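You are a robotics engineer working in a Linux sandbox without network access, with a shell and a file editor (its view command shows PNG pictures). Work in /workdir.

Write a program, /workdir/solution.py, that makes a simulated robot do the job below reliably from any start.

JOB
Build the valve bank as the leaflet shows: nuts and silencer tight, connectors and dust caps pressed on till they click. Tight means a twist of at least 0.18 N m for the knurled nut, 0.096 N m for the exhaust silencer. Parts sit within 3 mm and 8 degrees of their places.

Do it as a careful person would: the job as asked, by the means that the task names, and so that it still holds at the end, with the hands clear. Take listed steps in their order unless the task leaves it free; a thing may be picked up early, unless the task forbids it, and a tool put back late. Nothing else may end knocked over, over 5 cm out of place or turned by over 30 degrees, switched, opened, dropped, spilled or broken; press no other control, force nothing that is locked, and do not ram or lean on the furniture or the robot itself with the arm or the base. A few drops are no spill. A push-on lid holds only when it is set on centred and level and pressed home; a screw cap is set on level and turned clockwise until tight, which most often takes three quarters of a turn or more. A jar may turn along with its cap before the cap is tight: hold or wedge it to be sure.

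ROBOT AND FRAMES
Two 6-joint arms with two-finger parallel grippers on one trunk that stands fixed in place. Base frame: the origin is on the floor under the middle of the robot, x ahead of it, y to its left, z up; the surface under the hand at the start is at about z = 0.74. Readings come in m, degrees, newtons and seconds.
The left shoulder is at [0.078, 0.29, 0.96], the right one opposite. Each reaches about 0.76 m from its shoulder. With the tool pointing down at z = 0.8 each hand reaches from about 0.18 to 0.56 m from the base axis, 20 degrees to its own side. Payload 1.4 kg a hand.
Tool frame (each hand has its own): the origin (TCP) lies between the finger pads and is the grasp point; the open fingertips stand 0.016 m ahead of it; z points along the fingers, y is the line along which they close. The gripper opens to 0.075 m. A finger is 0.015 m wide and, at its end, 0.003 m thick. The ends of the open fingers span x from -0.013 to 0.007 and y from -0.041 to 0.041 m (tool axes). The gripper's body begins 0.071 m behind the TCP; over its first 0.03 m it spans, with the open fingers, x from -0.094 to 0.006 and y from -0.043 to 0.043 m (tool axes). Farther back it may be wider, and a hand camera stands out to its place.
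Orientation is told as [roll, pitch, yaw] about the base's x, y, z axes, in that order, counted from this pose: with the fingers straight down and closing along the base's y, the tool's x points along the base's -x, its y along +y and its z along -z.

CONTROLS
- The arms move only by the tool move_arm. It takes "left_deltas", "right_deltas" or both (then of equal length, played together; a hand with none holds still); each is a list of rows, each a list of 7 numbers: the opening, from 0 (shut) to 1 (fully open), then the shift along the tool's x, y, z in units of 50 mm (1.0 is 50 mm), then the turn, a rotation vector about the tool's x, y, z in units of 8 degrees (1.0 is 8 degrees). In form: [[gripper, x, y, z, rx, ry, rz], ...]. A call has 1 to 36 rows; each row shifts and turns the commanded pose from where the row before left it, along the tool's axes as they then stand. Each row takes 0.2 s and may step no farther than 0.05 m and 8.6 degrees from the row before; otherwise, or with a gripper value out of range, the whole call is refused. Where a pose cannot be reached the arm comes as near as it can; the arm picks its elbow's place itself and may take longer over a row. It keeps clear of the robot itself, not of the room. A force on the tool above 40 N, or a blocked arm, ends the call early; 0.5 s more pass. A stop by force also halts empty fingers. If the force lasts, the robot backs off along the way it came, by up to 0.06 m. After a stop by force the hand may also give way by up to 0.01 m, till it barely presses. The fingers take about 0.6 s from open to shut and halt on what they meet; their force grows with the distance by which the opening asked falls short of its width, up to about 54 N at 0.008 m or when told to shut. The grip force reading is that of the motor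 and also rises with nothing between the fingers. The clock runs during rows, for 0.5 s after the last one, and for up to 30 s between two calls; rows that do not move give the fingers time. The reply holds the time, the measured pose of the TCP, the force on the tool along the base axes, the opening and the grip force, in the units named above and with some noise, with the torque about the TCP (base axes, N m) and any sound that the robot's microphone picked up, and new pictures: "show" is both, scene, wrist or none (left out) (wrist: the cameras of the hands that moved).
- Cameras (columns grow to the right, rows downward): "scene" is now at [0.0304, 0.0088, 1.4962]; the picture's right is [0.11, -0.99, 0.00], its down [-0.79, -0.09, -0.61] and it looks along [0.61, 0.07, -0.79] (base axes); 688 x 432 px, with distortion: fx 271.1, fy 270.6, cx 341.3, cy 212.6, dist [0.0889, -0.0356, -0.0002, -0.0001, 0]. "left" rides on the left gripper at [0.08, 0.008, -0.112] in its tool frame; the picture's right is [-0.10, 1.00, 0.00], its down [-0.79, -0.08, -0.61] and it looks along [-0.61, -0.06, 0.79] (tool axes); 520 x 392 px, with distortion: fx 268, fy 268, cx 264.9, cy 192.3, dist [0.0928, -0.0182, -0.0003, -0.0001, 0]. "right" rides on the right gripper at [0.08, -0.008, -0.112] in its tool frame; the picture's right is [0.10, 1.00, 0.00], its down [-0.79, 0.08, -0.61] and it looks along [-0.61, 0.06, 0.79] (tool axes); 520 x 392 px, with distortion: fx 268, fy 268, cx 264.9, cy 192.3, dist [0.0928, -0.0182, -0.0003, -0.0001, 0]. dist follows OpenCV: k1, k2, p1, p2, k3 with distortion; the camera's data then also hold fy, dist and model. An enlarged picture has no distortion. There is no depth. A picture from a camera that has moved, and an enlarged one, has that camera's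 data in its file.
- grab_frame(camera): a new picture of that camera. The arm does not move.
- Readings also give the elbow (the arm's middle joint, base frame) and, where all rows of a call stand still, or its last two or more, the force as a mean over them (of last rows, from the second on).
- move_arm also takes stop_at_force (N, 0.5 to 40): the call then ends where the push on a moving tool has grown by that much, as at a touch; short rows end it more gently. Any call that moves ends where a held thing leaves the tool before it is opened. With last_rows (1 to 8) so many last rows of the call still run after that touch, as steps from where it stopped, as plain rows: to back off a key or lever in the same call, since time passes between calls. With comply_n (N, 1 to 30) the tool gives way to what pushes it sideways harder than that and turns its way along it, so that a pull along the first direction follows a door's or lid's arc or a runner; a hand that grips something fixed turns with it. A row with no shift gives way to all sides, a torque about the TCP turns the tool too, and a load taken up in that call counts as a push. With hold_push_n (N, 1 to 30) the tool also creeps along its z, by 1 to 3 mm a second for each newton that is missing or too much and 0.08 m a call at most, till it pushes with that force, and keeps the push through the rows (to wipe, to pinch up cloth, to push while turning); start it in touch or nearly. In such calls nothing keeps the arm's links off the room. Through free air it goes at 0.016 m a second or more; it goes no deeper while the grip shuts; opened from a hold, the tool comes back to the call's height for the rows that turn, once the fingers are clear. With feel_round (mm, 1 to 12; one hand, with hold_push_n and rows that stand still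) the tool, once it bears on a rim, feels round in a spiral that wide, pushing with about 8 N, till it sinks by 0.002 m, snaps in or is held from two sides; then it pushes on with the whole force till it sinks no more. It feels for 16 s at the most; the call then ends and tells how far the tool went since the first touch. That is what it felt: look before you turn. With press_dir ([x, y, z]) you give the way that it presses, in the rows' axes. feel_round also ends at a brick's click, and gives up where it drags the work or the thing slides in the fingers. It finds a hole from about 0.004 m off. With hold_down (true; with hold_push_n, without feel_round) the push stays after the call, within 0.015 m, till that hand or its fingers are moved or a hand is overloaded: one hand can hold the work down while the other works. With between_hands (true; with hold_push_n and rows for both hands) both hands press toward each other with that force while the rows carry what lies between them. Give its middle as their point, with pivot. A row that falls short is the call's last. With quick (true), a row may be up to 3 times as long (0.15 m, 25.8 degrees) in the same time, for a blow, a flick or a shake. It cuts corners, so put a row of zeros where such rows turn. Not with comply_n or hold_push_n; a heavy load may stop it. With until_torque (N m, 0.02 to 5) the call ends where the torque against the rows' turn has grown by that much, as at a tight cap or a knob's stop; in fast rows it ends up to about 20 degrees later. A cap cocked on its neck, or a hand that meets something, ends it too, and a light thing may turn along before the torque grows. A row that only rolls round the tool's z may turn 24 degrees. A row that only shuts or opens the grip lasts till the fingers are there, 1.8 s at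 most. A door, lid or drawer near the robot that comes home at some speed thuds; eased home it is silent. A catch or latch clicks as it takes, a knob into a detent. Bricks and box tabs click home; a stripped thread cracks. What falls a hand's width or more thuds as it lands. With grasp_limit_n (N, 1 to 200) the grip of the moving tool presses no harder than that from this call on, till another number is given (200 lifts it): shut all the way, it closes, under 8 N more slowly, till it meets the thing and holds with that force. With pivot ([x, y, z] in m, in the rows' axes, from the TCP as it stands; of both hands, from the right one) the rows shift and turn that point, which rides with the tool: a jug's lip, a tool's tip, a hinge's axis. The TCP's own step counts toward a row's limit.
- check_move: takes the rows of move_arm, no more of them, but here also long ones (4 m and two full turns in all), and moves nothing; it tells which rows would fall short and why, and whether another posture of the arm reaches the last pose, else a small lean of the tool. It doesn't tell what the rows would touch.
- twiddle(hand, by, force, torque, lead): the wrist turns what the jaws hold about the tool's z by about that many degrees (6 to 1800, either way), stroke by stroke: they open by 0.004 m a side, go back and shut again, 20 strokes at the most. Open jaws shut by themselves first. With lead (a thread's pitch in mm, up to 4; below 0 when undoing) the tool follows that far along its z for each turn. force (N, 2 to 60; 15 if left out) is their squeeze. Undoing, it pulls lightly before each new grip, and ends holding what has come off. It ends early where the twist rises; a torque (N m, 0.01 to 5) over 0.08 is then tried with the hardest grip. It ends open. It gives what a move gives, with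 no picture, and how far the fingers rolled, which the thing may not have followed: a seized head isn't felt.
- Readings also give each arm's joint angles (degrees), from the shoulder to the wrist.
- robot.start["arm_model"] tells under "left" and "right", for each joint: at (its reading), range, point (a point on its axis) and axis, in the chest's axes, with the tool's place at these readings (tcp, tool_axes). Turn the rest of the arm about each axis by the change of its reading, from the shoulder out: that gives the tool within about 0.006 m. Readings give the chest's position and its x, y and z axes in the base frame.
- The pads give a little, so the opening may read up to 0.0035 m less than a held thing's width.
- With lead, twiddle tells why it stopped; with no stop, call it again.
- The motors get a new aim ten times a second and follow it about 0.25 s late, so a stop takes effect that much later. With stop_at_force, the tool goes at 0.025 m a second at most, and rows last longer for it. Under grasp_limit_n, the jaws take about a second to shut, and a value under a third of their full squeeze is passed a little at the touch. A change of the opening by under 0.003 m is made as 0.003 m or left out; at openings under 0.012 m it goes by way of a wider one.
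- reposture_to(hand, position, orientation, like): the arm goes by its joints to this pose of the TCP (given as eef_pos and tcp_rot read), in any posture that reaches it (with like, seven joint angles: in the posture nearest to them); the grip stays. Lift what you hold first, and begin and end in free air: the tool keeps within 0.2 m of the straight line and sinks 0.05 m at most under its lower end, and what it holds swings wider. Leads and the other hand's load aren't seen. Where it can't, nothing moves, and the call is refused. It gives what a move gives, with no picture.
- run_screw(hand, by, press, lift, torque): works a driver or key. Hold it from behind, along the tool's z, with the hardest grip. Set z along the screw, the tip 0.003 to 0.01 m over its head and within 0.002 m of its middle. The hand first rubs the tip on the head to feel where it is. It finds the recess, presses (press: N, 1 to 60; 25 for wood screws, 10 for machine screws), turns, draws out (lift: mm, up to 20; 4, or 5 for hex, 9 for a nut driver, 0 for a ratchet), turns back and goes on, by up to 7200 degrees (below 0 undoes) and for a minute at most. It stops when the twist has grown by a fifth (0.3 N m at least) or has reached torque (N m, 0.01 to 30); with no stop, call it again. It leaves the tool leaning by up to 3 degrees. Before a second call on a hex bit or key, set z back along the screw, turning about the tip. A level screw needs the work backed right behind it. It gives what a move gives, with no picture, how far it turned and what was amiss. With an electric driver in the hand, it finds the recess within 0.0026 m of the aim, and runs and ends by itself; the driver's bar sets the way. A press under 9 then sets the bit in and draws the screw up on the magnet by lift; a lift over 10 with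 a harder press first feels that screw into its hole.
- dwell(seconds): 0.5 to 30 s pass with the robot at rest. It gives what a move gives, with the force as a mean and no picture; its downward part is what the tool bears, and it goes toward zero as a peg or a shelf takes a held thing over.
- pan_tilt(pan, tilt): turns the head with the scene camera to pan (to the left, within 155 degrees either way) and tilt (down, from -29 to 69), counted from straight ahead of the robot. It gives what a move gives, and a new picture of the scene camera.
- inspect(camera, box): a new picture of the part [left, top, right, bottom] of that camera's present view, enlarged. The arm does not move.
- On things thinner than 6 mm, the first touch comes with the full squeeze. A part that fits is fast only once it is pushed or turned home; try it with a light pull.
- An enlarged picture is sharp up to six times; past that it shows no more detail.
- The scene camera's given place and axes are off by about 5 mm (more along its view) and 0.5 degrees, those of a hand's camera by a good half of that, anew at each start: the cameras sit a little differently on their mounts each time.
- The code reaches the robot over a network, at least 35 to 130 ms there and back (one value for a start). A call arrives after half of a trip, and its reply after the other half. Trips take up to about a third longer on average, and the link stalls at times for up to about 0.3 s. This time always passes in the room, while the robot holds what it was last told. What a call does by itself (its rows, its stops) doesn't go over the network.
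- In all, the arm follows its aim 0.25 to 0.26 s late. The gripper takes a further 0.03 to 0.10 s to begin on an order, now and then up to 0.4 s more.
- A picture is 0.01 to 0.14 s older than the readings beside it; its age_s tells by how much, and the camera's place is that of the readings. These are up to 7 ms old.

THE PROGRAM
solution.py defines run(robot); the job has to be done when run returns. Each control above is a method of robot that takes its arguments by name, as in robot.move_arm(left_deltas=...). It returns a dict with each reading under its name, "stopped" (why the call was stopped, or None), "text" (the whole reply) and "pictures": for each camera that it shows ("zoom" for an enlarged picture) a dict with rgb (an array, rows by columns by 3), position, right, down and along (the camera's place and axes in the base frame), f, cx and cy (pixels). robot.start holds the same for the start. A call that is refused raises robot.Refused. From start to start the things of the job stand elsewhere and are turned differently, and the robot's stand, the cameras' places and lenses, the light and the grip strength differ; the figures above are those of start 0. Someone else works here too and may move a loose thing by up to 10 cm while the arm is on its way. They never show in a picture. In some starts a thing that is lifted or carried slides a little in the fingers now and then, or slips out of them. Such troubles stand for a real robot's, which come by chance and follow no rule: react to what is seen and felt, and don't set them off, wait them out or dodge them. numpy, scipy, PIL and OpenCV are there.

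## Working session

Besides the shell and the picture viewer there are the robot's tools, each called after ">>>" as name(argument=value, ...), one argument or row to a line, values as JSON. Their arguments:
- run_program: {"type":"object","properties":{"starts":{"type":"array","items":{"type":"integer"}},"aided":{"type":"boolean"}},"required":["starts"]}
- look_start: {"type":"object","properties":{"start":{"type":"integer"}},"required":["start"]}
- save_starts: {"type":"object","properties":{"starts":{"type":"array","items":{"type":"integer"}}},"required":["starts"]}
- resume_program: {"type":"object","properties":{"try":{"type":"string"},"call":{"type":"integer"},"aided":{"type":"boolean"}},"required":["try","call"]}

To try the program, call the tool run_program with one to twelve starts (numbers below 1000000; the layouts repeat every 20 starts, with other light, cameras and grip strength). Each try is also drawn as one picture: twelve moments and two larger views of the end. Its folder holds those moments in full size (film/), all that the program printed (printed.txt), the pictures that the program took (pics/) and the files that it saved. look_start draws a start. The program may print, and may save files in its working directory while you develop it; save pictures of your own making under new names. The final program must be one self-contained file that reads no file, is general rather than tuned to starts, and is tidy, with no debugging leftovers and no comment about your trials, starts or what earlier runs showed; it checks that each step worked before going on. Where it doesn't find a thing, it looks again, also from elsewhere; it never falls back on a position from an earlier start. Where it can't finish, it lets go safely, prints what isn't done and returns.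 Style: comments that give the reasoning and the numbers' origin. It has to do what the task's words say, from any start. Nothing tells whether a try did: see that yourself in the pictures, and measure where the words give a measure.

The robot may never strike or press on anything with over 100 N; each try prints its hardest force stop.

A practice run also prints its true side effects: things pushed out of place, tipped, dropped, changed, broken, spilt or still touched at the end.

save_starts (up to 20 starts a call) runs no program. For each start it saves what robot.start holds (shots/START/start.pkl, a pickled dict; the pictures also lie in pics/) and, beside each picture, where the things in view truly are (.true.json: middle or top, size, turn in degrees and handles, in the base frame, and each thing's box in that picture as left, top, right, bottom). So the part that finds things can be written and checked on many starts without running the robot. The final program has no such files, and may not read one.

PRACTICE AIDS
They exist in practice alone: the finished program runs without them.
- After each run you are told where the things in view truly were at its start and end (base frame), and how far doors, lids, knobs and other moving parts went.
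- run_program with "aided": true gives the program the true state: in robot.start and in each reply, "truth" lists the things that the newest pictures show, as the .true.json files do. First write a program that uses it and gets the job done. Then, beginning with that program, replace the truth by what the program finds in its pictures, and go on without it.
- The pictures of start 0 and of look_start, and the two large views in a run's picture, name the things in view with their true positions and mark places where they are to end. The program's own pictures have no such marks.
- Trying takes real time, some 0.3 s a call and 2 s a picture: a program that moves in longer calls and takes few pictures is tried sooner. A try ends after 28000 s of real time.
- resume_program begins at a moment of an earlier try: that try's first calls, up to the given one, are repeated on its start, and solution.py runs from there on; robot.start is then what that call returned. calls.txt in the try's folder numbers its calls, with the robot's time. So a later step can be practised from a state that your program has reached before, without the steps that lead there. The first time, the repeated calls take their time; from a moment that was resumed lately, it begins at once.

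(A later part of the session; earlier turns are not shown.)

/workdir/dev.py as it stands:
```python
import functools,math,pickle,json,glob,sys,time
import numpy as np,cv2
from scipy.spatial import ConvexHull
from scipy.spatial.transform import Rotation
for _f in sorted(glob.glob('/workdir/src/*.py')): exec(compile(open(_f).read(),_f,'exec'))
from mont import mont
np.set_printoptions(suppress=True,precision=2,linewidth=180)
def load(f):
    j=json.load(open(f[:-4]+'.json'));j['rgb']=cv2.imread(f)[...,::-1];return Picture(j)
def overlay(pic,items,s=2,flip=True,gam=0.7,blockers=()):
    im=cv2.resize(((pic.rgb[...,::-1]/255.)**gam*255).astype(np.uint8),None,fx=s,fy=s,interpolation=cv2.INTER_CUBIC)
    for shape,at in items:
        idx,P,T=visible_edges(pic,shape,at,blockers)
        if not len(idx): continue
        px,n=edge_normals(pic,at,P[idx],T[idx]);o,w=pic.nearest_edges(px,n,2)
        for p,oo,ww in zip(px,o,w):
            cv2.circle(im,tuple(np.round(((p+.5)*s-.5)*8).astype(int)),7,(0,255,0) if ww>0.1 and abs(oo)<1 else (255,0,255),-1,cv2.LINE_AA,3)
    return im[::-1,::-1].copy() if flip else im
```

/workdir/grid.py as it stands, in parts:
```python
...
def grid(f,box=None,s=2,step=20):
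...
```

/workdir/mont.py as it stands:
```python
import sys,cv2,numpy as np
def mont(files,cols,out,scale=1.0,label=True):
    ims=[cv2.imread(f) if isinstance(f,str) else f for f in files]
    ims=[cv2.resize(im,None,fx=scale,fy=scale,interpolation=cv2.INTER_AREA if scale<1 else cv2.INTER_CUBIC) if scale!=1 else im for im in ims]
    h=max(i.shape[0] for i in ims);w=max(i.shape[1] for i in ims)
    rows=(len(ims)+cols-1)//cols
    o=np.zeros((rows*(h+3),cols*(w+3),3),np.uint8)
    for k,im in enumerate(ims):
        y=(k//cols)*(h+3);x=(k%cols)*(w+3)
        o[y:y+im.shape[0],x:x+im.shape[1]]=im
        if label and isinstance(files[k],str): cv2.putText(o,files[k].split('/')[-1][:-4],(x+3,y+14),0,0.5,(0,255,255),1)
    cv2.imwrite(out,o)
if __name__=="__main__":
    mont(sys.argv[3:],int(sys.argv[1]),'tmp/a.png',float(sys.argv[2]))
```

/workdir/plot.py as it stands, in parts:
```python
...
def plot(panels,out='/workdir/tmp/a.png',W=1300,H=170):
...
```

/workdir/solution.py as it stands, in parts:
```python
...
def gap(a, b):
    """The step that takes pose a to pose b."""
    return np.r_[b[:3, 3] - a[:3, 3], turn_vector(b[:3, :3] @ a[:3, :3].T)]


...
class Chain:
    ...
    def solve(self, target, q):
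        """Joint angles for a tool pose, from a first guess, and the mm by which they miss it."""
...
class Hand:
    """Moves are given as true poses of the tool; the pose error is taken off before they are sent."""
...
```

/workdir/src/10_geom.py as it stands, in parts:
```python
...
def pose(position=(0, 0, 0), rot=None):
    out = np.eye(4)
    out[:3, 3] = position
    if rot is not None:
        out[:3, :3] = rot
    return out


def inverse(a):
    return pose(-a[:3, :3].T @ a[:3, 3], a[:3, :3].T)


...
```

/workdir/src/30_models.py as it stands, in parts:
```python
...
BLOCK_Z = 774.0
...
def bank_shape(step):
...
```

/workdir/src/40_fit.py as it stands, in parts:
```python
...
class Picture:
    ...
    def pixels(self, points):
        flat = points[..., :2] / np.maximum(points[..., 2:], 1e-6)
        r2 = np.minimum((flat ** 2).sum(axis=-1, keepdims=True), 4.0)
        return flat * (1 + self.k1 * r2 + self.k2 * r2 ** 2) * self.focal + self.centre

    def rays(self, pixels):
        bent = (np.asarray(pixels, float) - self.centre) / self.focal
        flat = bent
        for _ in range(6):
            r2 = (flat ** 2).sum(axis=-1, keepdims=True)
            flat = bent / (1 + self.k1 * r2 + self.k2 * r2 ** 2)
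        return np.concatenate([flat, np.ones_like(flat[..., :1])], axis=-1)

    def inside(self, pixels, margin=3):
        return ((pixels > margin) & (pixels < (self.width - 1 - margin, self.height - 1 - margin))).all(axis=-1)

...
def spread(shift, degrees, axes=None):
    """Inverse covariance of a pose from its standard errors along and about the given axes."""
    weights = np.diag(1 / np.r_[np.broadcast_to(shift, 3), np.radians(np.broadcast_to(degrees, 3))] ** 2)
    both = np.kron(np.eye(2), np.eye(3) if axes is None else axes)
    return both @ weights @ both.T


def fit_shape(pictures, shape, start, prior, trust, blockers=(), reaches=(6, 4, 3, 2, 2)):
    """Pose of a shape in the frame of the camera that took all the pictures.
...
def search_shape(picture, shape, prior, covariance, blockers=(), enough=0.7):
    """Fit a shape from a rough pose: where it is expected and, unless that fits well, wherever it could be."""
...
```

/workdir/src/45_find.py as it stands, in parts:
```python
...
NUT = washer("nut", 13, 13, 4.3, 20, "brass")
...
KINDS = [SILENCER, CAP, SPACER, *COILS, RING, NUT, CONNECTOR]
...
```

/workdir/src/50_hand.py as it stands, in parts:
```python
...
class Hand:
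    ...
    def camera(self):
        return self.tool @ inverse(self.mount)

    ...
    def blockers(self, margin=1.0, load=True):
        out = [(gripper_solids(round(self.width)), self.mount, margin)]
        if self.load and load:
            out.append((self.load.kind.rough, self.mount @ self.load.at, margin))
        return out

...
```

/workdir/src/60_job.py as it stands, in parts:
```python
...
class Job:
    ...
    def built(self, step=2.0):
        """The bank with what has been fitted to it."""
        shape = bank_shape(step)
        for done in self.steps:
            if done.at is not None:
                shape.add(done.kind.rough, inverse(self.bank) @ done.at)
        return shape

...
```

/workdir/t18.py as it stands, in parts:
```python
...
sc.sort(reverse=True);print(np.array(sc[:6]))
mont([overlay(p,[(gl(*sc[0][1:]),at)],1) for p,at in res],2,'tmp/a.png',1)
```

```bash
cd /workdir && ls -la --time-style=full-iso runs/019_start2/solution.py runs/019_start2/log.txt runs/019_start4/log.txt | cut -c30-; cat > jl.py <<'E'
"""jl.py RUNDIR first last [every]: joints and lags of logged sends"""
import sys
from dev import *
d=glob.glob('runs/'+sys.argv[1]+'*')[0];a,b=int(sys.argv[2]),int(sys.argv[3]);ev=int(sys.argv[4]) if len(sys.argv)>4 else 1
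st=pickle.load(open('shots/%d/start.pkl'%(int(d.split('start')[1])%20),'rb'))
class Rb: start=st
H={s:Hand(Rb,s) for s in('left','right')}
f=open(d+'/aims.pkl','rb');k=0
while 1:
    try: n,side,aim,read,q,F,T,w,tool=pickle.load(f)
    except EOFError: break
    if a<=n<=b:
        k+=1
        if (k-1)%ev==0: print(n,side[0],np.degrees(q).round(1),'lag',np.degrees(H[side].chain.solve(aim,q)[0]-q).round(1),'d',gap(read,aim)[:3].round(1),'F',F)
E
python3 jl.py 019_start2 965 985; python3 -c "
import pickle;s=pickle.load(open('/workdir/shots/2/start.pkl','rb'));print(s['arm_model']['right']['range'])"
```

```text
8 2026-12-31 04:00:19.139570555 +0000 runs/019_start2/log.txt
5 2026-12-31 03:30:01.841852704 +0000 runs/019_start2/solution.py
8 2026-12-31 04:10:04.756179089 +0000 runs/019_start4/log.txt
965 r [-1.6 51.4 79.4 32.5 90.6  0.2] lag [ 0.7 -0.9  1.1 -0.8  0.3  0.6] d [-0.3  5.4  2.8] F [ 2.8 -0.1  0. ]
966 r [-1.6 51.3 79.5 32.4 90.6  0.2] lag [ 0.7 -0.9  0.9 -0.6  0.3  0.5] d [-0.2  5.4  3.4] F [ 1.4 -0.4 -0.7]
967 r [-1.7 51.3 79.4 32.6 90.6  0.2] lag [ 0.8 -0.9  0.9 -0.6  0.4  0.5] d [0.3 5.7 3.9] F [ 0.9  0.2 -0.3]
968 r [-1.6 51.2 79.2 33.2 90.7  0.1] lag [ 0.7 -0.9  1.  -1.2  0.2  0.6] d [1.7 5.3 3.2] F [-1.7 -0.5  0.2]
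969 r [-2.2 50.1 76.9 38.  90.6 -0.3] lag [ 0.5 -1.3  0.8 -0.7  0.1  0.4] d [2.3 4.4 7.2] F [-0.2  0.7 -2.1]
971 r [33.7 59.4 38.1 66.7 90.9  5.3] lag [ 0.6 -0.2 -0.1 -0.6  0.6  0.7] d [0.3 5.8 3.1] F [1.7 2.9 0.2]
973 r [33.6 59.1 39.6 65.7 90.9  5.3] lag [ 0.7 -0.3 -0.2 -0.6  0.6  0.6] d [0.7 6.1 4.3] F [2.6 2.1 0.3]
976 r [33.8 60.  37.2 66.4 90.9  5.5] lag [ 0.8  0.2 -0.3 -0.4  0.7  0.8] d [-1.2  5.8 -0.5] F [-10.9  -8.7  -3.6]
977 r [33.8 59.8 39.  65.2 90.9  5.5] lag [ 0.8 -0.2 -0.1 -0.6  0.8  0.8] d [-0.7  6.7  2.6] F [4.5 2.6 1. ]
978 r [33.9 59.7 39.1 65.2 90.9  5.5] lag [ 0.8 -0.2 -0.1 -0.6  0.8  0.8] d [-0.7  6.7  2.6] F [5.1 2.9 1. ]
979 r [33.9 59.7 39.1 65.2 90.9  5.5] lag [ 0.8 -0.2 -0.1 -0.6  0.8  0.8] d [-0.7  6.7  2.6] F [3.7 2.6 0.4]
980 r [33.9 59.7 39.1 65.2 90.9  5.5] lag [ 0.8 -0.2 -0.1 -0.6  0.8  0.8] d [-0.7  6.7  2.6] F [3.8 3.  0.3]
981 r [33.9 59.7 39.1 65.2 90.9  5.5] lag [ 0.8 -0.2 -0.1 -0.6  0.8  0.8] d [-0.7  6.7  2.6] F [ 3.9  2.5 -0.3]
982 r [33.9 59.7 39.2 65.1 90.9  5.5] lag [ 0.8 -0.2 -0.1 -0.6  0.8  0.8] d [-0.6  6.7  2.6] F [3.6 1.9 0.4]
983 r [33.9 59.7 39.2 65.1 90.9  5.5] lag [ 0.8 -0.2 -0.2 -0.6  0.8  0.8] d [-0.6  6.7  2.6] F [3.7 2.4 0.9]
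984 r [33.9 59.7 39.2 65.1 90.9  5.5] lag [ 0.8 -0.2 -0.2 -0.5  0.8  0.8] d [-0.5  6.7  2.6] F [4.6 1.9 1. ]
985 r [33.9 59.7 39.2 65.1 90.9  5.5] lag [ 0.8 -0.1 -0.3 -0.5  0.8  0.8] d [-0.5  6.7  2.6] F [4.3 2.7 1.2]
[[-148.0, 173.0], [-88.0, 118.0], [0.0, 0.0], [2.0, 175.0], [-88.0, 88.0], [2.0, 178.0], [-118.0, 118.0]]
```

```bash
cd /workdir && awk '/==== left nut/,/==== middle nut/' runs/019_start2/log.txt | grep -vE "bank p|^    z" | cut -c1-125 | awk 'NR<14 || NR>44' 
```

```text
==== left nut [695] 907.0 417.2
choose 9.0 right [ 513. -244.] tilt 25 yaws 10 30
  part p153 0.85 458 [ 3.06 -1.48 -0.44  0.    0.06  0.  ]
  part p154 0.87 446 [ 0.04 -0.3  -0.02  0.01  0.02  0.  ]
  settle True [-0.03  0.23  0.08]
  load p155 0.97 324 [-0.14 -0.09  0.01 -0.51  0.04  0.01] w 25.2
  load p158 0.95 324 [-0.07 -0.05  0.04 -0.01  0.06 -0.  ] w 25.2
  stroke 35 100 -20
     0 [1.06 1.44 9.2 ] tz 0.09 tool 0.116 lag [0.73 0.4  0.31] [-5.5 -6.8 -0.1] w 25.2
  fitted p160 0.91 431 [ 0.79 -0.7   7.83] lean 0.4 yaw 0.0
     -20 [ 2.42  1.6  10.94] tz 0.09 tool 0.205 lag [ 0.13 -0.21  0.41] [5.7 5.9 3.1] w 24.8
  fitted p162 0.91 431 [ 1.   -0.37  7.4 ] lean 0.5 yaw 0.0
     -20 [1.19 1.17 6.92] tz 0.11 tool 0.054 lag [-0.04 -0.02  0.31] [-2.9 -5.5  0.4] w 24.8
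     31 [ 1.04 -0.78  1.69] tz 0.08 tool 0.146 lag [2.23 0.79 0.77] [-1.6 -1.7 -0.4] w 24.4
     24 [ 1.4  -0.8   1.66] tz 0.08 tool 0.190 lag [2.87 1.21 1.39] [ 0.  -0.7  0. ] w 24.4
     17 [0.22 0.5  1.45] tz 0.14 tool 0.116 lag [1.97 0.87 0.9 ] [-6.5 -7.1  0.1] w 24.4
     10 [ 1.36 -0.84  1.5 ] tz 0.08 tool 0.059 lag [2.52 1.16 1.28] [-6.2 -6.6 -0.6] w 24.4
     -14 [ 1.7  -0.76  1.49] tz 0.11 tool 0.096 lag [2.58 0.75 1.18] [-7.1 -9.4 -0.2] w 24.4
     -20 [0.47 0.84 1.57] tz 0.10 tool -0.016 lag [1.76 0.72 0.68] [-7.8 -8.5  0.2] w 24.4
  fitted p192 0.89 431 [ 1.69 -0.39  1.  ] lean 0.7 yaw 0.0
     76 [ 1.67 -0.64  5.53] tz 0.08 tool 0.130 lag [0.65 1.44 1.25] [3.5 1.9 2.3] w 24.4
     69 [ 1.66 -0.48  5.55] tz 0.06 tool 0.086 lag [1.06 1.49 1.33] [2.6 2.2 1.7] w 24.4
     45 [ 2.03 -0.74  5.11] tz 0.04 tool 0.130 lag [1.77 1.29 1.05] [2.8 2.3 2.4] w 24.4
     38 [ 1.96 -1.12  4.91] tz 0.07 tool 0.105 lag [1.92 1.38 1.3 ] [-0.6 -0.8  0.5] w 24.4
     31 [ 2.11 -1.05  4.56] tz 0.08 tool 0.142 lag [2.06 1.03 0.97] [1.5 1.4 1.2] w 24.4
     24 [ 1.82 -0.27  4.54] tz 0.09 tool 0.160 lag [2.15 0.88 0.95] [-0.1  1.1 -0.3] w 24.4
     17 [ 2.02 -0.49  4.99] tz 0.08 tool 0.161 lag [2.32 0.98 0.99] [ 5.9  5.8 -0.4] w 24.4
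     10 [ 2.01 -0.4   4.87] tz 0.09 tool 0.194 lag [2.74 0.98 1.22] [3.5 4.  0.9] w 24.4
     3 [ 2.03 -0.37  4.32] tz 0.05 tool 0.100 lag [2.74 0.73 1.1 ] [-1.5 -2.1 -0.1] w 24.4
     -20 [1.26 0.01 4.32] tz 0.05 tool 0.078 lag [3.27 0.59 1.05] [-3.5 -4.  -0.6] w 24.4
  fitted p194 0.85 431 [ 1.73 -0.68  0.55] lean 0.6 yaw 0.0
     76 [ 1.51 -1.05  1.03] tz 0.10 tool 0.172 lag [0.77 1.31 1.28] [3.5 2.1 2.4] w 24.4
     69 [ 1.67 -1.16  1.38] tz 0.12 tool 0.205 lag [0.41 1.35 1.42] [2.3 1.  2. ] w 24.4
     62 [ 1.75 -0.73  1.35] tz 0.07 tool 0.197 lag [1.45 1.43 1.19] [2.3 2.7 2.3] w 24.4
     55 [ 1.61 -0.83  1.33] tz 0.07 tool 0.145 lag [1.46 1.39 1.23] [3.6 2.6 1.4] w 24.4
     48 [ 1.59 -0.19  1.04] tz 0.09 tool 0.149 lag [1.73 1.12 0.95] [2.4 1.6 2.2] w 24.4
     41 [ 1.81 -0.64  0.6 ] tz 0.13 tool 0.221 lag [2.04 1.16 1.12] [-3.7 -2.6  0.8] w 24.4
     34 [ 1.86 -1.01  0.37] tz 0.12 tool 0.163 lag [2.42 1.22 1.38] [-0.8 -0.6  0.2] w 24.6
     27 [ 1.48 -0.58  0.17] tz 0.27 tool 0.294 lag [2.43 1.81 2.29] [-0.7 -0.2 -0.6] w 24.6
     20 [ 0.53  0.02 -0.22] tz 0.53 tool 0.424 lag [2.24 1.69 2.44] [-4.7 -6.  -0.4] w 24.6
  fitted p196 0.9 408 [ 0.71 -0.42 -0.39] lean 0.2 yaw -0.0
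==== middle nut [954] 919.8 1343.0
```

```bash
cd /workdir && awk '/==== right nut/,0' runs/019_start4/log.txt | grep -vE "bank p|^    z" | cut -c1-125 | tail -32; cat > t22.py <<'E'
from dev import *
import matplotlib;matplotlib.use('Agg');import matplotlib.pyplot as plt
fig,ax=plt.subplots(2,2,figsize=(14,7))
for r,d in enumerate(sys.argv[1:]):
  d=glob.glob('runs/'+d+'*')[0];f=open(d+'/aims.pkl','rb');R={'left':[],'right':[]}
  while 1:
    try: n,side,aim,read,q,F,T,w,tool=pickle.load(f)
    except EOFError: break
    R[side].append([n,*(gap(read,aim)*[1,1,1,57.3,57.3,57.3])])
  for c,s in enumerate(R):
    a=np.array(R[s])
    for k,l in ((1,'x'),(2,'y'),(6,'rz*5')): ax[r,c].plot(a[:,0],a[:,k]*(5 if k==6 else 1),'.',ms=3,label=l)
    ax[r,c].set_ylim(-12,12);ax[r,c].grid();ax[r,c].legend();ax[r,c].set_title(d+s)
plt.tight_layout();plt.savefig('tmp/a.png',dpi=85)
E
python3 t22.py 019_start2 019_start4
```

```text
  fitted p245 0.82 456 [1.72 0.15 8.56] lean 0.7 yaw 0.0
     -70 [ 0.44 -1.68  5.23] tz 0.11 tool 0.170 lag [ 1.32 -0.87  0.67] [0.8 1.8 1.8] w 24.2
  fitted p247 0.83 456 [1.6  0.28 7.89] lean 0.8 yaw 0.0
     -70 [ 0.1  -1.07  4.53] tz -0.02 tool 0.050 lag [ 0.98 -0.55  0.72] [-9.3 -5.1  0.4] w 24.7
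  fitted p249 0.82 456 [1.66 0.24 7.5 ] lean 0.8 yaw 0.0
     -70 [-0.12 -2.07  6.19] tz 0.04 tool 0.017 lag [ 0.54 -0.72  0.63] [-4.1 -2.2 -0.6] w 24.7
  fitted p251 0.84 455 [1.67 0.34 6.95] lean 0.7 yaw 0.0
     -70 [ 0.57 -3.32  4.91] tz 0.03 tool 0.087 lag [ 0.67 -0.83  0.56] [-3.  -1.4  0.1] w 24.2
  fitted p253 0.83 455 [1.73 0.07 6.59] lean 0.7 yaw 0.0
     -70 [ 0.07 -2.17  1.8 ] tz 0.07 tool 0.020 lag [ 0.08 -0.49  0.58] [-4.3 -1.7  1.4] w 24.7
  fitted p255 0.83 456 [1.44 0.42 6.41] lean 0.8 yaw 0.0
     -70 [ 0.64 -2.22  6.38] tz 0.08 tool 0.120 lag [ 1.04 -0.53  0.92] [-4.5 -1.9  1.1] w 24.7
  fitted p257 0.82 456 [1.85 0.2  5.83] lean 0.8 yaw 0.0
     -70 [-0.15 -1.21  5.15] tz -0.01 tool -0.035 lag [-0.64 -0.36  0.76] [-10.8  -5.8  -0.1] w 24.2
  fitted p259 0.81 455 [1.92 0.23 5.43] lean 0.8 yaw 0.0
     -70 [ 0.11 -1.12  4.66] tz 0.05 tool 0.091 lag [-0.16 -0.38  0.58] [-2.1 -1.3 -1.1] w 25.0
  fitted p261 0.83 455 [1.9  0.11 4.59] lean 0.8 yaw 0.0
     -70 [-0.22 -0.69 -0.52] tz 0.06 tool 0.045 lag [ 0.04 -0.49  0.66] [-4.4 -2.3  0.5] w 24.7
  fitted p263 0.81 456 [1.45 0.44 3.89] lean 0.8 yaw 0.0
     -70 [ 0.09 -1.13  2.36] tz 0.05 tool 0.024 lag [-0.19 -0.37  0.43] [-3.2 -3.7  0.7] w 24.5
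  fitted p265 0.81 456 [1.62 0.31 3.47] lean 0.9 yaw 0.0
     -70 [ 0.88 -3.08  4.7 ] tz 0.07 tool 0.002 lag [-0.78 -0.84  0.4 ] [-4.6 -3.4 -0.2] w 25.0
  fitted p267 0.82 455 [1.69 0.32 3.15] lean 0.8 yaw 0.0
     -70 [-0.08 -0.8   0.65] tz 0.04 tool 0.061 lag [-0.25 -0.26  0.82] [-4.  -1.4  0.5] w 24.5
  fitted p269 0.83 457 [1.41 0.4  2.39] lean 0.8 yaw 0.0
     -70 [-0.4  -0.85  0.94] tz 0.08 tool 0.100 lag [-0.51 -0.35  0.46] [3.4 2.2 0.3] w 24.7
  fitted p271 0.82 448 [1.58 0.45 2.  ] lean 0.9 yaw 0.0
     -70 [ 0.53 -1.02  0.62] tz 0.12 tool 0.129 lag [ 0.06 -0.39  1.4 ] [-0.1  0.3  0.6] w 24.5
  fitted p273 0.82 455 [1.47 0.44 1.69] lean 0.8 yaw 0.0
     -70 [-0.41 -0.09  0.78] tz 0.21 tool 0.207 lag [ 0.2  -0.38  1.85] [-3.  -2.   0.1] w 24.7
  fitted p275 0.84 455 [1.31 0.3  1.79] lean 0.8 yaw 0.0
   [1324] stopped in row 14 (right hand): the held thing left the tool; the commanded pose is now the measured oneTraceback (most recent call last):
  File "/workdir/t22.py", line 2, in <module>
    import matplotlib;matplotlib.use('Agg');import matplotlib.pyplot as plt
    ^^^^^^^^^^^^^^^^^
ModuleNotFoundError: No module named 'matplotlib'
```

View /workdir/tmp/a.png

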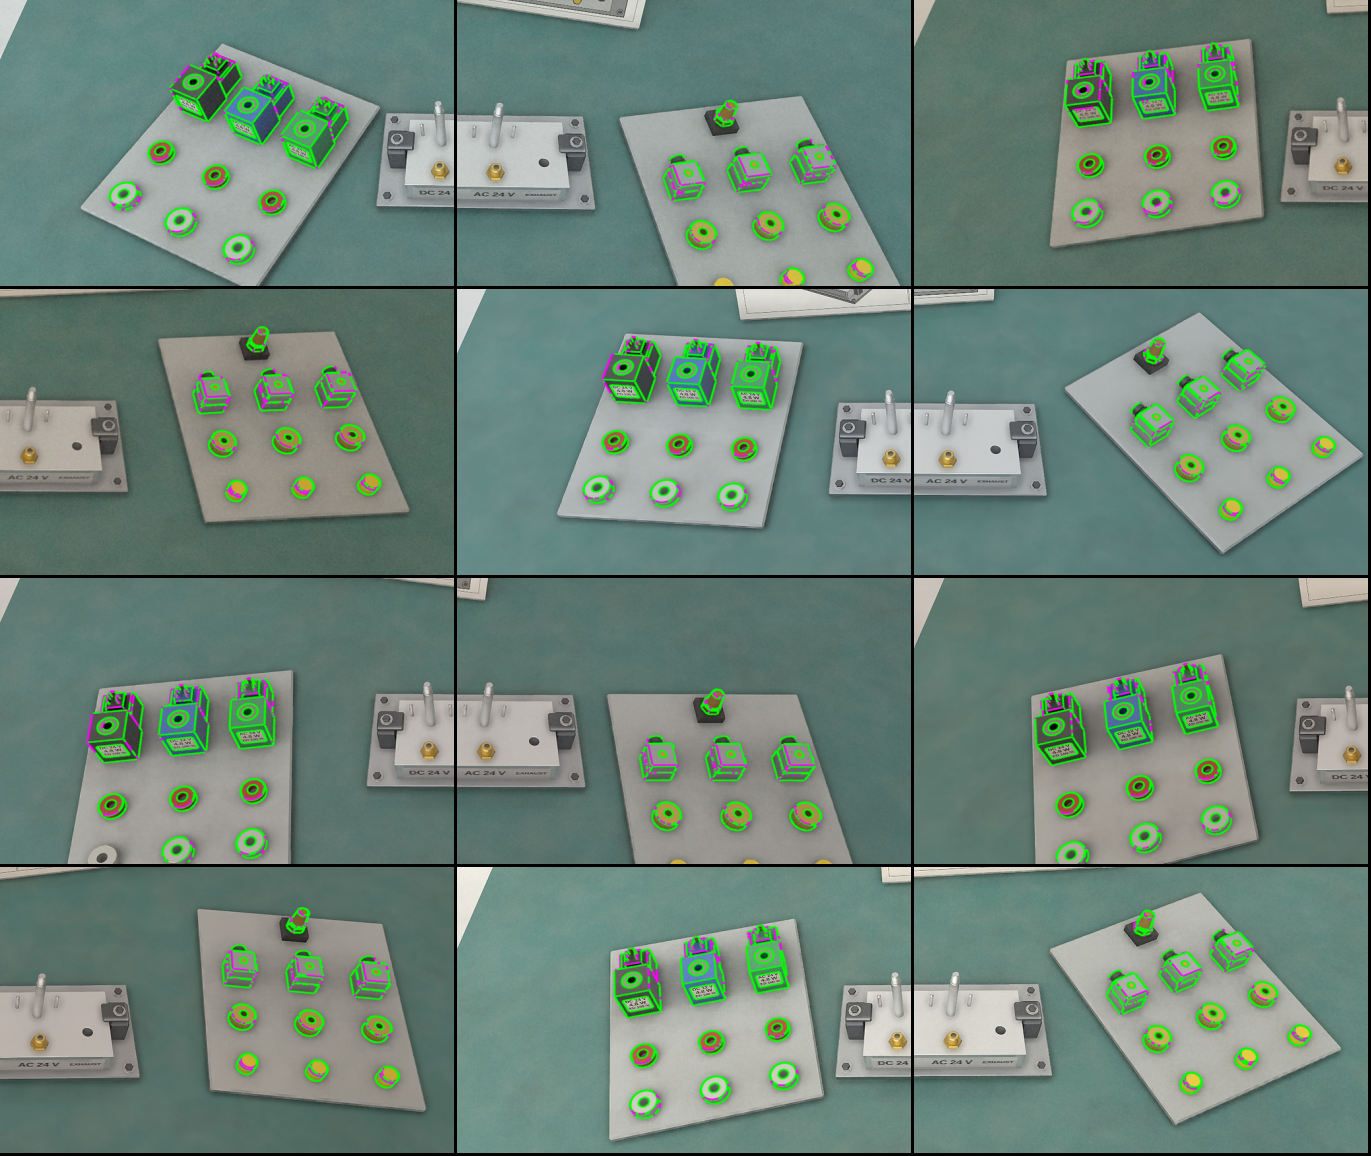

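```bash
cd /workdir && cat > t22.py <<'E'
from dev import *
for d in sys.argv[1:]:
  d=glob.glob('runs/'+d+'*')[0];f=open(d+'/aims.pkl','rb');R={'left':[],'right':[]}
  st=pickle.load(open('shots/%d/start.pkl'%(int(d.split('start')[1])%20),'rb'))
  class Rb: start=st
  H={s:Hand(Rb,s) for s in('left','right')}
  while 1:
    try: n,side,aim,read,q,F,T,w,tool=pickle.load(f)
    except EOFError: break
    R[side].append([n,*np.degrees(H[side].chain.solve(aim,q)[0]-q)])
  for s in R:
    a=np.array(R[s]);print(d,s)
    for k in range(0,len(a),50): print('   ',int(a[k,0]),np.median(a[k:k+50,1:],axis=0))
E
python3 t22.py 019_start2 019_start4;  awk '/==== right nut/,0' runs/019_start4/log.txt | grep -E "bank p" | cut -c1-125 | sed -n '1,5p;15,17p'
```

```text
runs/019_start2 left
    283 [ 0.03  0.13  0.34 -0.56  0.13 -0.03]
    354 [-0.04  0.19  0.28 -0.56  0.01 -0.05]
    420 [-0.11 -0.08  0.03 -0.7   0.32 -0.21]
    478 [ 0.01 -0.2  -0.11 -0.9   0.32 -0.11]
    530 [-0.01 -0.02  0.17 -0.92  0.1  -0.15]
    592 [-0.01  0.9  -1.01  0.42 -0.   -0.09]
    654 [-0.03  0.85 -1.14  0.61 -0.09  0.02]
runs/019_start2 right
    9 [0.03 0.   0.03 0.02 0.03 0.09]
    78 [-0.01 -0.39  0.17 -0.11  0.03  0.08]
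    140 [ 0.01 -0.23  0.15  0.13  0.    0.04]
    204 [ 0.04  0.2   0.28  0.05 -0.04  0.05]
    270 [ 0.18 -0.39  0.73 -0.4   0.05  0.11]
    746 [ 0.18 -0.49  1.28 -0.72 -0.    0.07]
    808 [ 0.33  0.05  0.26 -0.52  0.15  0.28]
    868 [ 0.46  0.42 -0.12  0.36  0.36  0.65]
    926 [ 0.6  -0.03 -0.07 -0.56  0.62  0.79]
    986 [ 0.78  0.51 -0.32  0.    0.5   0.9 ]
    1036 [ 0.64  0.85 -1.04  0.12  0.35  0.69]
    1088 [ 0.63  0.85 -1.01  0.31  0.45  0.66]
runs/019_start4 left
    1 [ 0.1   0.25  0.11 -0.46  0.2   0.14]
    362 [ 0.03  0.13  0.18 -0.37  0.22  0.  ]
    428 [ 0.05 -0.03 -0.12 -0.55  0.38  0.03]
    486 [ 0.04  0.24 -0.46 -0.15  0.14 -0.09]
    552 [-0.01  0.21 -0.21 -0.07  0.1  -0.1 ]
    618 [ 0.12  0.3  -0.18  0.04  0.27  0.15]
runs/019_start4 right
    2 [-0.    0.03  0.28 -0.28  0.14  0.05]
    82 [ 0.08 -0.2   0.31 -0.22  0.05  0.15]
    144 [ 0.03 -0.11  0.59 -0.35 -0.04  0.1 ]
    208 [ 0.07  0.08  0.51 -0.09  0.01 -0.1 ]
    274 [-0.03 -0.12  0.49 -0.23 -0.04 -0.13]
    680 [-0.02 -0.15  0.64 -0.29 -0.52 -0.09]
    742 [-0.05 -0.23  1.   -0.59 -0.54 -0.04]
    802 [-0.05  0.35  0.25 -0.11 -0.62  0.01]
    862 [-0.03  0.61  0.06 -0.07 -0.42  0.05]
    922 [-0.06  0.39 -0.12  0.1  -0.72 -0.12]
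    984 [-0.03  0.87 -0.91  0.31 -0.76 -0.09]
    1044 [ 0.04  0.99 -0.51  0.58 -0.34  0.14]
    1104 [ 0.2   0.73 -0.13  0.01 -0.5   0.31]
    1164 [ 0.24  0.45  0.11 -0.02 -0.74  0.37]
    1224 [ 0.12  0.05  1.03 -0.56 -0.83  0.13]
    1286 [ 0.16  0.09  0.98 -0.51 -0.77  0.19]
  bank p239 True 0.58 2889 [-0.22 -0.17 -0.29 -0.04  0.19  0.07]
  bank p240 True 0.57 2854 [ 0.08  0.14 -0.07 -0.01 -0.01  0.03]
  bank p242 True 0.54 2172 [ 0.74 -1.05  0.78 -0.04  0.47 -0.04]
  bank p244 True 0.53 2194 [ 0.6  -1.38  0.86 -0.04  0.38 -0.06]
  bank p246 True 0.56 2146 [ 0.58 -0.64  0.74 -0.02  0.33 -0.03]
  bank p266 True 0.54 2175 [ 0.02  0.04  0.22 -0.05  0.22  0.  ]
  bank p268 True 0.54 2124 [ 0.14 -0.53 -0.2   0.02  0.19 -0.  ]
  bank p270 True 0.56 2154 [-0.15 -0.11 -0.03  0.03  0.24  0.07]
```

```bash
cd /workdir && sed -n '700,702p' runs/019_start4/calls.txt | cut -c1-400; grep right_nut runs/019_start4/cks.txt | head -4; cat >> dev.py <<'E'
def log(*a): print(*a)
def g6(v): return np.round(np.asarray(v)*[1,1,1,57.3,57.3,57.3],2)
class Fake:
    pics=0;n=0
def rundir(run): return glob.glob('/workdir/runs/%s*'%run)[0]
def restore(run,name,robot=Fake()):
    class U(pickle.Unpickler):
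        def persistent_load(s,i): return robot if i=='robot' else [k for k in KINDS if k.name==i[5:]][0] if i[:5]=='kind:' else globals()[i[4:]]
    return U(open(rundir(run)+'/ck_%s.pkl'%name,'rb')).load()[1]
def picfile(run,k): return [x for x in sorted(glob.glob(rundir(run)+'/pics/*.png'),key=lambda x:int(x.split('/')[-1].split('_')[0])) if '/000_' not in x][k-1]
def pic(run,k): return load(picfile(run,k))
E
cat > t23.py <<'E'
from dev import *
job,hand,step,seat,*_=restore('019_start4','right_nut_s1');p=pic('019_start4',244)
sh=job.built();back=inverse(hand.camera);hand.load=None;hand.width=38
out=[]
for sd in ((0.5,0.2),(2,1),(5,2)):
    t=time.time();f=search_shape(p,sh,back@job.bank,np.linalg.inv(spread(*sd)),hand.blockers());print(f.share,f.count,g6(gap(hand.tool,job.bank@inverse(f.at)@hand.mount)),time.time()-t)
out.append(overlay(p,[(sh,f.at)],2.4,blockers=hand.blockers()))
mont(out,1,'tmp/a.png',1)
E
python3 t23.py
```

```text
700 958.8 s move_arm
701 960.5 s move_arm
702 965.4 s move_arm
right_nut_in 1128
right_nut_s0 1140
right_nut_s1 1151
right_nut_s2 1163
0.4442916093535076 2181 [ 3.83 -1.74  4.72 -0.07  0.45 -0.75] 1.8366811275482178
0.5384615384615384 2197 [ 3.14 -4.41  8.37 -0.39 -0.01 -0.84] 1.7866196632385254
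0.53709604005462 2197 [ 3.12 -4.47  8.47 -0.4  -0.01 -0.85] 1.805675745010376
```

View /workdir/tmp/a.png

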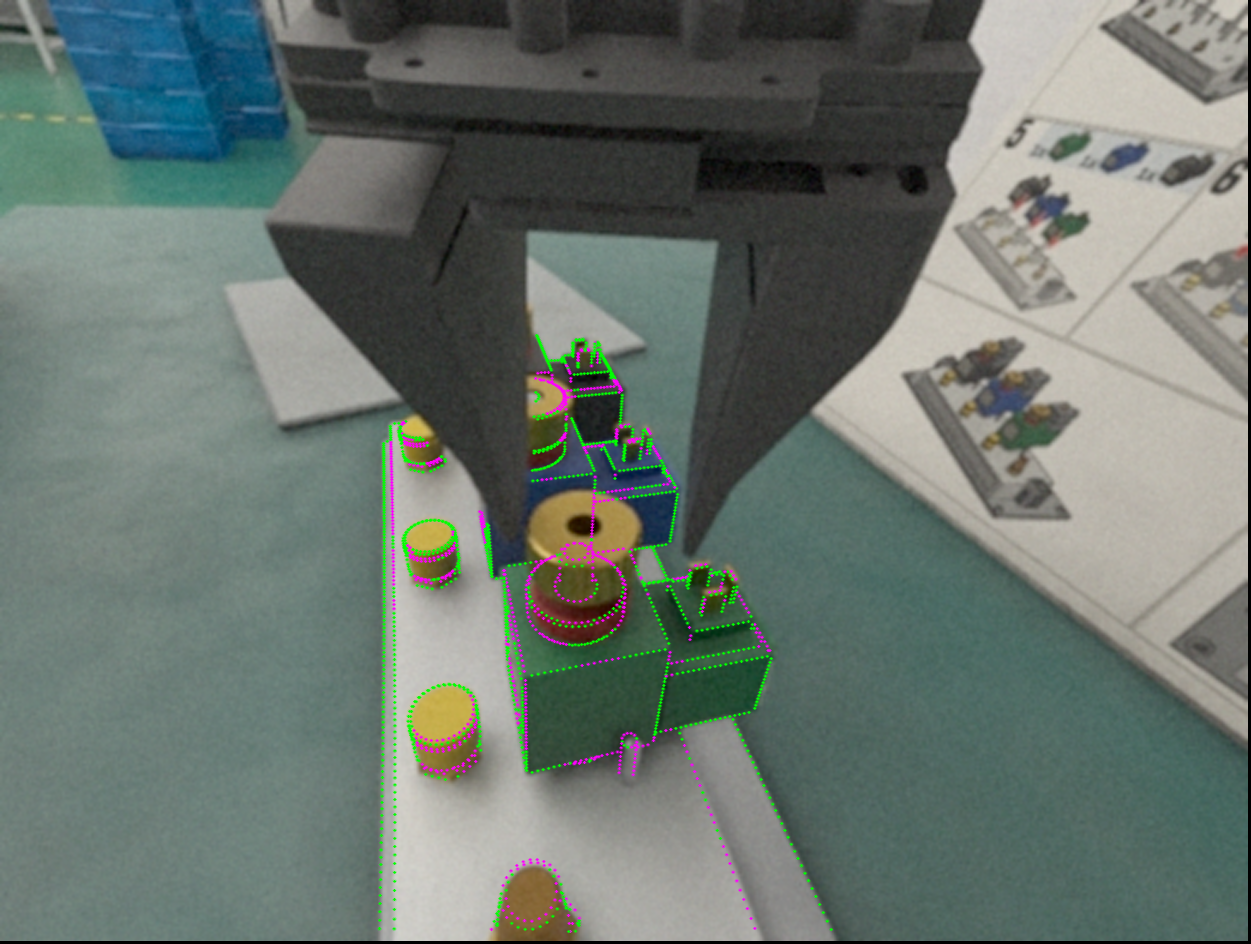

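```bash
cd /workdir && for s in 2 4; do awk '/^====/{name=$2" "$3; if(last)print last; last=""} /fitted/{last=name" "$0} END{print last}' runs/019_start$s/log.txt | cut -c1-100; done; cat > t23.py <<'E'
from dev import *
job,hand,step,seat,*_=restore('019_start4','right_nut_s1');p=pic('019_start4',244)
back=inverse(hand.camera);hand.load=None;hand.width=38
sh=job.built();B=hand.blockers()
f=search_shape(p,sh,back@job.bank,np.linalg.inv(spread(3,1.5)),B);A=f.at
nut=(NUT.rough,A@pose((0,-72,67)),1.0);B.append(nut)
def rel(at): return g6(gap(np.eye(4),inverse(A)@at))
g=search_shape(p,bank_shape(1.5),A,np.linalg.inv(spread(2,1)),B+[(s.kind.rough,A@inverse(job.bank)@s.at,0.3) for s in job.steps if s.at is not None]);print('bank only',round(g.share,2),g.count,rel(g.at))
for s in job.steps:
    if s.at is not None:
        at=A@inverse(job.bank)@s.at
        g=fit_shape([p],s.kind.rough,at,at,spread(1,0.5),B+[(sh,A,-0.4)]);print(s.name,round(g.share,2),g.count,g6(gap(inverse(A)@at,inverse(A)@g.at)))
E
python3 t23.py
```

```text
silencer [8]   fitted p47 0.94 428 [ 0.56  0.13 -0.02] lean 0.3 yaw -0.3
left dust   fitted p55 0.94 397 [ 0.23  0.14 -0.03] lean 0.1 yaw -0.0
middle dust   fitted p63 0.93 395 [ 0.37  0.26 -0.01] lean 0.1 yaw -0.0
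right dust   fitted p71 0.94 395 [0.2  0.38 0.18] lean 0.2 yaw -0.0
left spacer   fitted p86 0.95 376 [0.29 0.03 0.05] lean 0.1 yaw 0.0
middle spacer   fitted p94 0.95 368 [0.68 0.22 0.08] lean 0.1 yaw -0.0
right spacer   fitted p102 0.94 284 [0.37 0.03 0.04] lean 0.1 yaw -0.0
left coil   fitted p110 0.97 542 [ 0.52  0.29 -0.34] lean 1.6 yaw 0.0
middle coil   fitted p120 0.88 549 [ 0.74  0.09 -0.19] lean 1.1 yaw 0.3
right coil   fitted p128 0.87 486 [ 0.62  0.21 -0.15] lean 1.9 yaw 1.0
left seal   fitted p136 0.93 390 [0.31 0.13 0.61] lean 1.7 yaw -0.0
middle seal   fitted p144 0.93 397 [ 0.62  0.42 -0.04] lean 1.3 yaw -0.0
right seal   fitted p152 0.92 386 [ 0.44  0.41 -0.14] lean 1.2 yaw 0.0
left nut   fitted p196 0.9 408 [ 0.71 -0.42 -0.39] lean 0.2 yaw -0.0

silencer [13]   fitted p50 0.9 450 [ 0.85  0.27 -0.39] lean 0.4 yaw -0.2
left dust   fitted p58 0.92 396 [ 0.87  0.08 -0.17] lean 0.1 yaw -0.0
middle dust   fitted p66 0.92 395 [ 0.69  0.21 -0.25] lean 0.4 yaw -0.0
right dust   fitted p74 0.93 393 [ 0.66  0.63 -0.16] lean 0.4 yaw -0.0
left spacer   fitted p89 0.91 380 [ 0.45 -0.3   0.06] lean 0.1 yaw 0.0
middle spacer   fitted p97 0.89 376 [0.12 0.41 0.  ] lean 0.2 yaw -0.0
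right spacer   fitted p105 0.94 357 [ 0.65 -0.14 -0.05] lean 0.1 yaw -0.0
left coil   fitted p113 0.89 522 [ 0.83  0.11 -0.46] lean 0.8 yaw 0.0
middle coil   fitted p121 0.93 549 [ 0.35  0.53 -0.05] lean 1.5 yaw 0.4
right coil   fitted p129 0.84 490 [ 0.76  0.45 -0.26] lean 1.7 yaw 0.1
left seal   fitted p137 0.92 389 [ 0.2 -0.1  0.4] lean 0.7 yaw -0.0
middle seal   fitted p145 0.93 398 [0.68 0.17 0.17] lean 1.4 yaw -0.0
right seal   fitted p153 0.93 338 [ 0.65  0.63 -0.46] lean 0.1 yaw -0.0
left nut   fitted p197 0.87 426 [ 0.57  0.05 -0.19] lean 0.2 yaw -0.0
middle nut   fitted p235 0.86 455 [ 0.76 -0.11  0.13] lean 0.0 yaw -0.0
right nut   fitted p275 0.84 455 [1.31 0.3  1.79] lean 0.8 yaw 0.0
bank only 0.7 575 [-0.35 -3.   -0.27 -0.18 -0.35  0.08]
silencer 0.53 76 [-0.16 -0.46 -0.26  0.09  0.01  0.01]
left dust cap 0.57 79 [ 0.6   0.38  0.46  0.   -0.03  0.  ]
middle dust cap 0.6 160 [ 0.33 -0.07 -0.14  0.08  0.01 -0.  ]
right dust cap 0.58 151 [ 0.27 -0.37 -0.08  0.04  0.1  -0.  ]
left spacer 0.0 0 [0. 0. 0. 0. 0. 0.]
middle spacer 0.0 0 [0. 0. 0. 0. 0. 0.]
right spacer 0.12 17 [-0.04 -0.7  -0.37  0.02 -0.    0.  ]
left coil 0.52 223 [ 0.29 -0.28 -0.3  -0.08 -0.18  0.2 ]
middle coil 0.61 299 [ 0.13  0.05  0.    0.12 -0.09 -0.2 ]
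right coil 0.62 476 [-0.15 -0.08 -0.16 -0.1  -0.24  0.04]
left seal ring 0.0 0 [0. 0. 0. 0. 0. 0.]
middle seal ring 0.76 49 [ 0.93  0.13  0.46 -0.03  0.04  0.  ]
right seal ring 0.6 78 [ 0.97 -0.08  0.27 -0.04 -0.01  0.  ]
left nut 0.0 0 [0. 0. 0. 0. 0. 0.]
middle nut 0.78 89 [ 2.02 -0.28  0.54  0.13  0.08  0.  ]
```

```bash
cd /workdir && cat > t24.py <<'E'
from dev import *
for run,ks in (('019_start2',(55,86,110,120,136,196)),('019_start4',(58,89,113,137,197))):
  for k in ks:
    z=pic(run,k);w=pic(run,k-1);R=z.camera[:3,:3].T@w.camera[:3,:3]
    u,v=np.meshgrid(np.arange(w.width),np.arange(w.height));zb=cv2.GaussianBlur(z.rgb.astype(np.float32).mean(2),(0,0),0.9*z.focal[0]/268)
    W=w.smooth.mean(2);best=[]
    for du in np.arange(-1,1.01,.1):
      for dv in np.arange(-1,1.01,.1):
        if not best:
            px=z.pixels(w.rays(np.stack([u,v],-1))@R.T);m=z.inside(px,25);uu,vv=u[m],v[m]
        px=z.pixels(w.rays(np.c_[uu+du,vv+dv])@R.T).astype(np.float32)
        s=cv2.remap(zb,px[:30000,None],None,cv2.INTER_LINEAR)[:,0];best.append((np.corrcoef(s,W[m][:30000])[0,1],du,dv))
    print(run,k,np.array(max(best)),z.centre,round(z.focal[0]),w.centre,np.linalg.norm(gap(z.camera,w.camera)[:3]).round(2))
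E
python3 t24.py
```

```text
019_start2 55 [ 0.97  0.3  -0.2 ] [252.8 406. ] 1217 [264.9 192.3] 0.32
019_start2 86 [0.96 0.4  0.3 ] [251.5 470.1] 1078 [264.9 192.3] 0.0
019_start2 110 [0.99 0.3  0.2 ] [268.2 387.9] 955 [264.9 192.3] 0.0
019_start2 120 [0.99 0.3  0.1 ] [256.2 404.4] 936 [264.9 192.3] 0.0
019_start2 136 [0.99 0.4  0.2 ] [255.2 378.3] 1130 [264.9 192.3] 0.1
019_start2 196 [1.  0.3 0.3] [221.5 383.2] 1087 [264.9 192.3] 0.14
019_start4 58 [0.98 0.3  0.3 ] [235.1 408.9] 1196 [264.9 192.3] 0.0
019_start4 89 [0.96 0.3  0.3 ] [301.3 486.2] 1087 [264.9 192.3] 0.0
019_start4 113 [0.99 0.3  0.3 ] [288.9 417.9] 942 [264.9 192.3] 0.1
019_start4 137 [0.99 0.3  0.2 ] [296.3 365.3] 1112 [264.9 192.3] 0.1
019_start4 197 [1.  0.3 0.3] [220.6 408. ] 1062 [264.9 192.3] 0.14
```

```bash
cd /workdir
awk '/==== middle coil/,/==== right coil/' runs/019_start2/log.txt | cut -c1-100 | sed -n '7,34p;66,100p' | awk 'NR<24 || NR%2==0'; awk '/==== silencer/,/==== left dust/' runs/019_start2/log.txt | grep -v "bank p" | tail -14 | cut -c1-120
```

```text
  bank p114 True 0.63 1499 [-0.47 -0.96  0.01  0.07 -0.1  -0.09]
  bank p115 True 0.66 1586 [ 0.17  0.17  0.08 -0.   -0.06  0.03]
  load p116 0.85 509 [-0.16  0.01  0.03  0.02  0.1  -0.03] w 35.7
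    z69.8 push 0.0 [-5.09  1.33 68.19] [0. 0.] [ 1.3 -0.8  0. ]
    z67.6 push 0.0 [-4.71  1.12 63.79] [ 3.05 -0.8 ] [-8.9  6.7 -3.7]
    z67.6 push 0.0 [-1.75 -0.88 63.61] [ 4.   -1.47] [-11.7   7.7  -4.1]
    z67.6 push 0.0 [-1.83 -1.   63.94] [ 4.   -0.94] [-1.3 -0.2 -1.2]
    z67.6 push 0.0 [-1.83 -1.05 63.94] [ 4.   -0.34] [-0.7  0.4 -1.3]
    z67.6 push 0.0 [-1.64 -0.2  63.4 ] [4.   0.29] [-4.   3.4 -1.7]
    z67.6 push 0.0 [-1.19  0.58 63.62] [4.   0.41] [ 1.  -1.3 -0.2]
    z67.6 push 0.0 [-1.15  0.66 63.51] [4.   0.06] [ 0.1 -0.7 -0.8]
    z67.6 push 0.0 [-1.25  0.53 63.62] [ 4.   -0.33] [ 0.5  0.4 -0.2]
    z67.6 push 0.0 [-1.49  0.31 63.4 ] [ 4.   -0.65] [-0.8  0.6 -1.4]
    z67.6 push 0.0 [-1.49  0.33 63.4 ] [ 4.   -0.84] [-0.1  2.2  0. ]
    z67.6 push 0.0 [-1.5   0.16 63.39] [ 4.   -1.04] [-1.5  1.  -1.3]
    z67.6 push 0.0 [-1.5   0.17 63.39] [ 4.   -1.14] [-1.1  1.1 -1.9]
    z67.6 push 0.0 [-1.5   0.18 63.39] [ 4.   -1.24] [-1.3  1.2 -1.4]
    z67.6 push 0.0 [-1.5   0.19 63.39] [ 4.   -1.35] [-2.   0.9 -0.4]
    z67.6 push 0.0 [-1.57  0.05 63.39] [ 4.   -1.47] [-1.8  2.  -1.2]
    z67.6 push 0.0 [-1.57  0.05 63.39] [ 4.  -1.5] [-0.7  0.6 -2.6]
    z67.6 push 0.0 [-1.57  0.05 63.39] [ 4.   -1.53] [-1.1  1.6 -0.9]
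    z67.6 push 0.0 [-1.57  0.06 63.39] [ 4.   -1.56] [-1.2  0.5 -0.5]
    z67.6 push 0.0 [-1.57  0.06 63.39] [ 4.  -1.6] [-0.2  1.4 -0.8]
    z67.6 push 0.0 [-1.57  0.07 63.29] [ 4.   -1.63] [-1.1  1.2 -1.9]
    z67.6 push 0.0 [-1.57  0.07 63.29] [ 4.   -1.71] [-1.5  0.7 -1.1]
    z67.6 push 0.0 [-1.57  0.08 63.29] [ 4.  -1.8] [-0.6  0.5 -0.2]
    z67.6 push 0.0 [-1.82 -0.2  63.36] [ 4.   -2.24] [-2.4  1.9 -2.2]
    z67.6 push 0.0 [-1.79 -0.3  63.36] [ 4.   -1.99] [-1.3  1.7 -1.9]
  load p118 0.85 509 [-0.01 -0.    0.02 -0.    0.02 -0.  ] w 35.7
    z67.9 push 0.0 [-3.33  1.46 62.9 ] [ 2.29 -1.52] [-3.7  3.2 -2. ]
    z67.9 push 0.0 [-1.05 -0.26 64.22] [ 4.   -2.25] [-3.2  2.1 -3.1]
    z67.9 push 0.0 [-0.93 -0.17 64.23] [ 4.   -1.99] [-2.6  1.9 -1.8]
    z67.9 push 0.0 [-0.8  -0.1  64.23] [ 4.   -1.78] [-1.3  1.3 -1.2]
    z64.9 push 0.0 [-0.75  0.14 61.66] [ 4.   -1.61] [ 0.5  0.6 -1.3]
    z61.9 push 0.0 [-0.46 -0.18 59.87] [ 4.   -1.55] [ 0.1 -1.1 -1.8]
    z54.2 push 0.0 [-0.69  0.16 52.61] [ 4.  -1.5] [-0.4 -0.1 -0.2]
    z51.2 push 0.0 [-0.82 -0.09 50.05] [ 4.   -1.53] [ 0.9 -0.2 -0.2]
    z48.2 push 0.0 [ 0.6  -0.41 47.66] [ 4.   -1.54] [ 1.2 -0.8  0.9]
    z24.2 push 0.0 [ 0.36  0.13 24.78] [ 3.74 -1.38] [ 0.9 -0.4 -0.5]
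    z0.7 push 0.0 [0.57 0.41 1.5 ] [ 3.58 -1.46] [ 0.6 -0.5 -0.3]
  fitted p120 0.88 549 [ 0.74  0.09 -0.19] lean 1.1 yaw 0.3
  fitted p37 0.92 441 [-0.56 -0.03  2.7 ] lean 0.6 yaw 0.4
     -70 [-0.56  0.19  3.06] tz 0.07 tool 0.083 lag [0.44 0.06 0.64] [-1.4 -0.9  1.7] w 17.0
  fitted p39 0.93 441 [-0.63  0.01  2.28] lean 0.7 yaw 0.8
     -70 [-0.9   0.44  1.07] tz 0.06 tool 0.047 lag [0.22 0.16 0.32] [-2.4 -1.3  1.1] w 17.0
  fitted p41 0.91 440 [-0.72 -0.01  1.8 ] lean 0.6 yaw 0.4
     -70 [-0.94  0.1   1.17] tz 0.02 tool -0.017 lag [0.17 0.06 0.08] [-3.1 -1.9  1.7] w 17.0
  fitted p43 0.9 440 [-0.62 -0.12  1.73] lean 0.6 yaw 0.2
     -70 [-0.18  0.61  0.5 ] tz 0.05 tool 0.041 lag [-0.01  0.16  0.13] [5.1 3.  3. ] w 17.0
  fitted p45 0.92 440 [-0.68  0.02  1.08] lean 0.7 yaw 0.2
     26 [0.01 0.03 0.4 ] tz 0.05 tool 0.039 lag [0.2 0.  0.5] [-2.4 -1.6  2.1] w 17.0
     2 [-0.15 -0.08  0.08] tz 0.17 tool 0.134 lag [0.3  0.17 1.23] [-2.5 -1.8  0.8] w 17.0
     -5 [-0.13 -0.36 -0.18] tz 0.46 tool 0.424 lag [0.49 0.17 2.25] [-0.8 -1.4  2.4] w 17.2
  fitted p47 0.94 428 [ 0.56  0.13 -0.02] lean 0.3 yaw -0.3
==== left dust cap [183] 0.0 290.6
```

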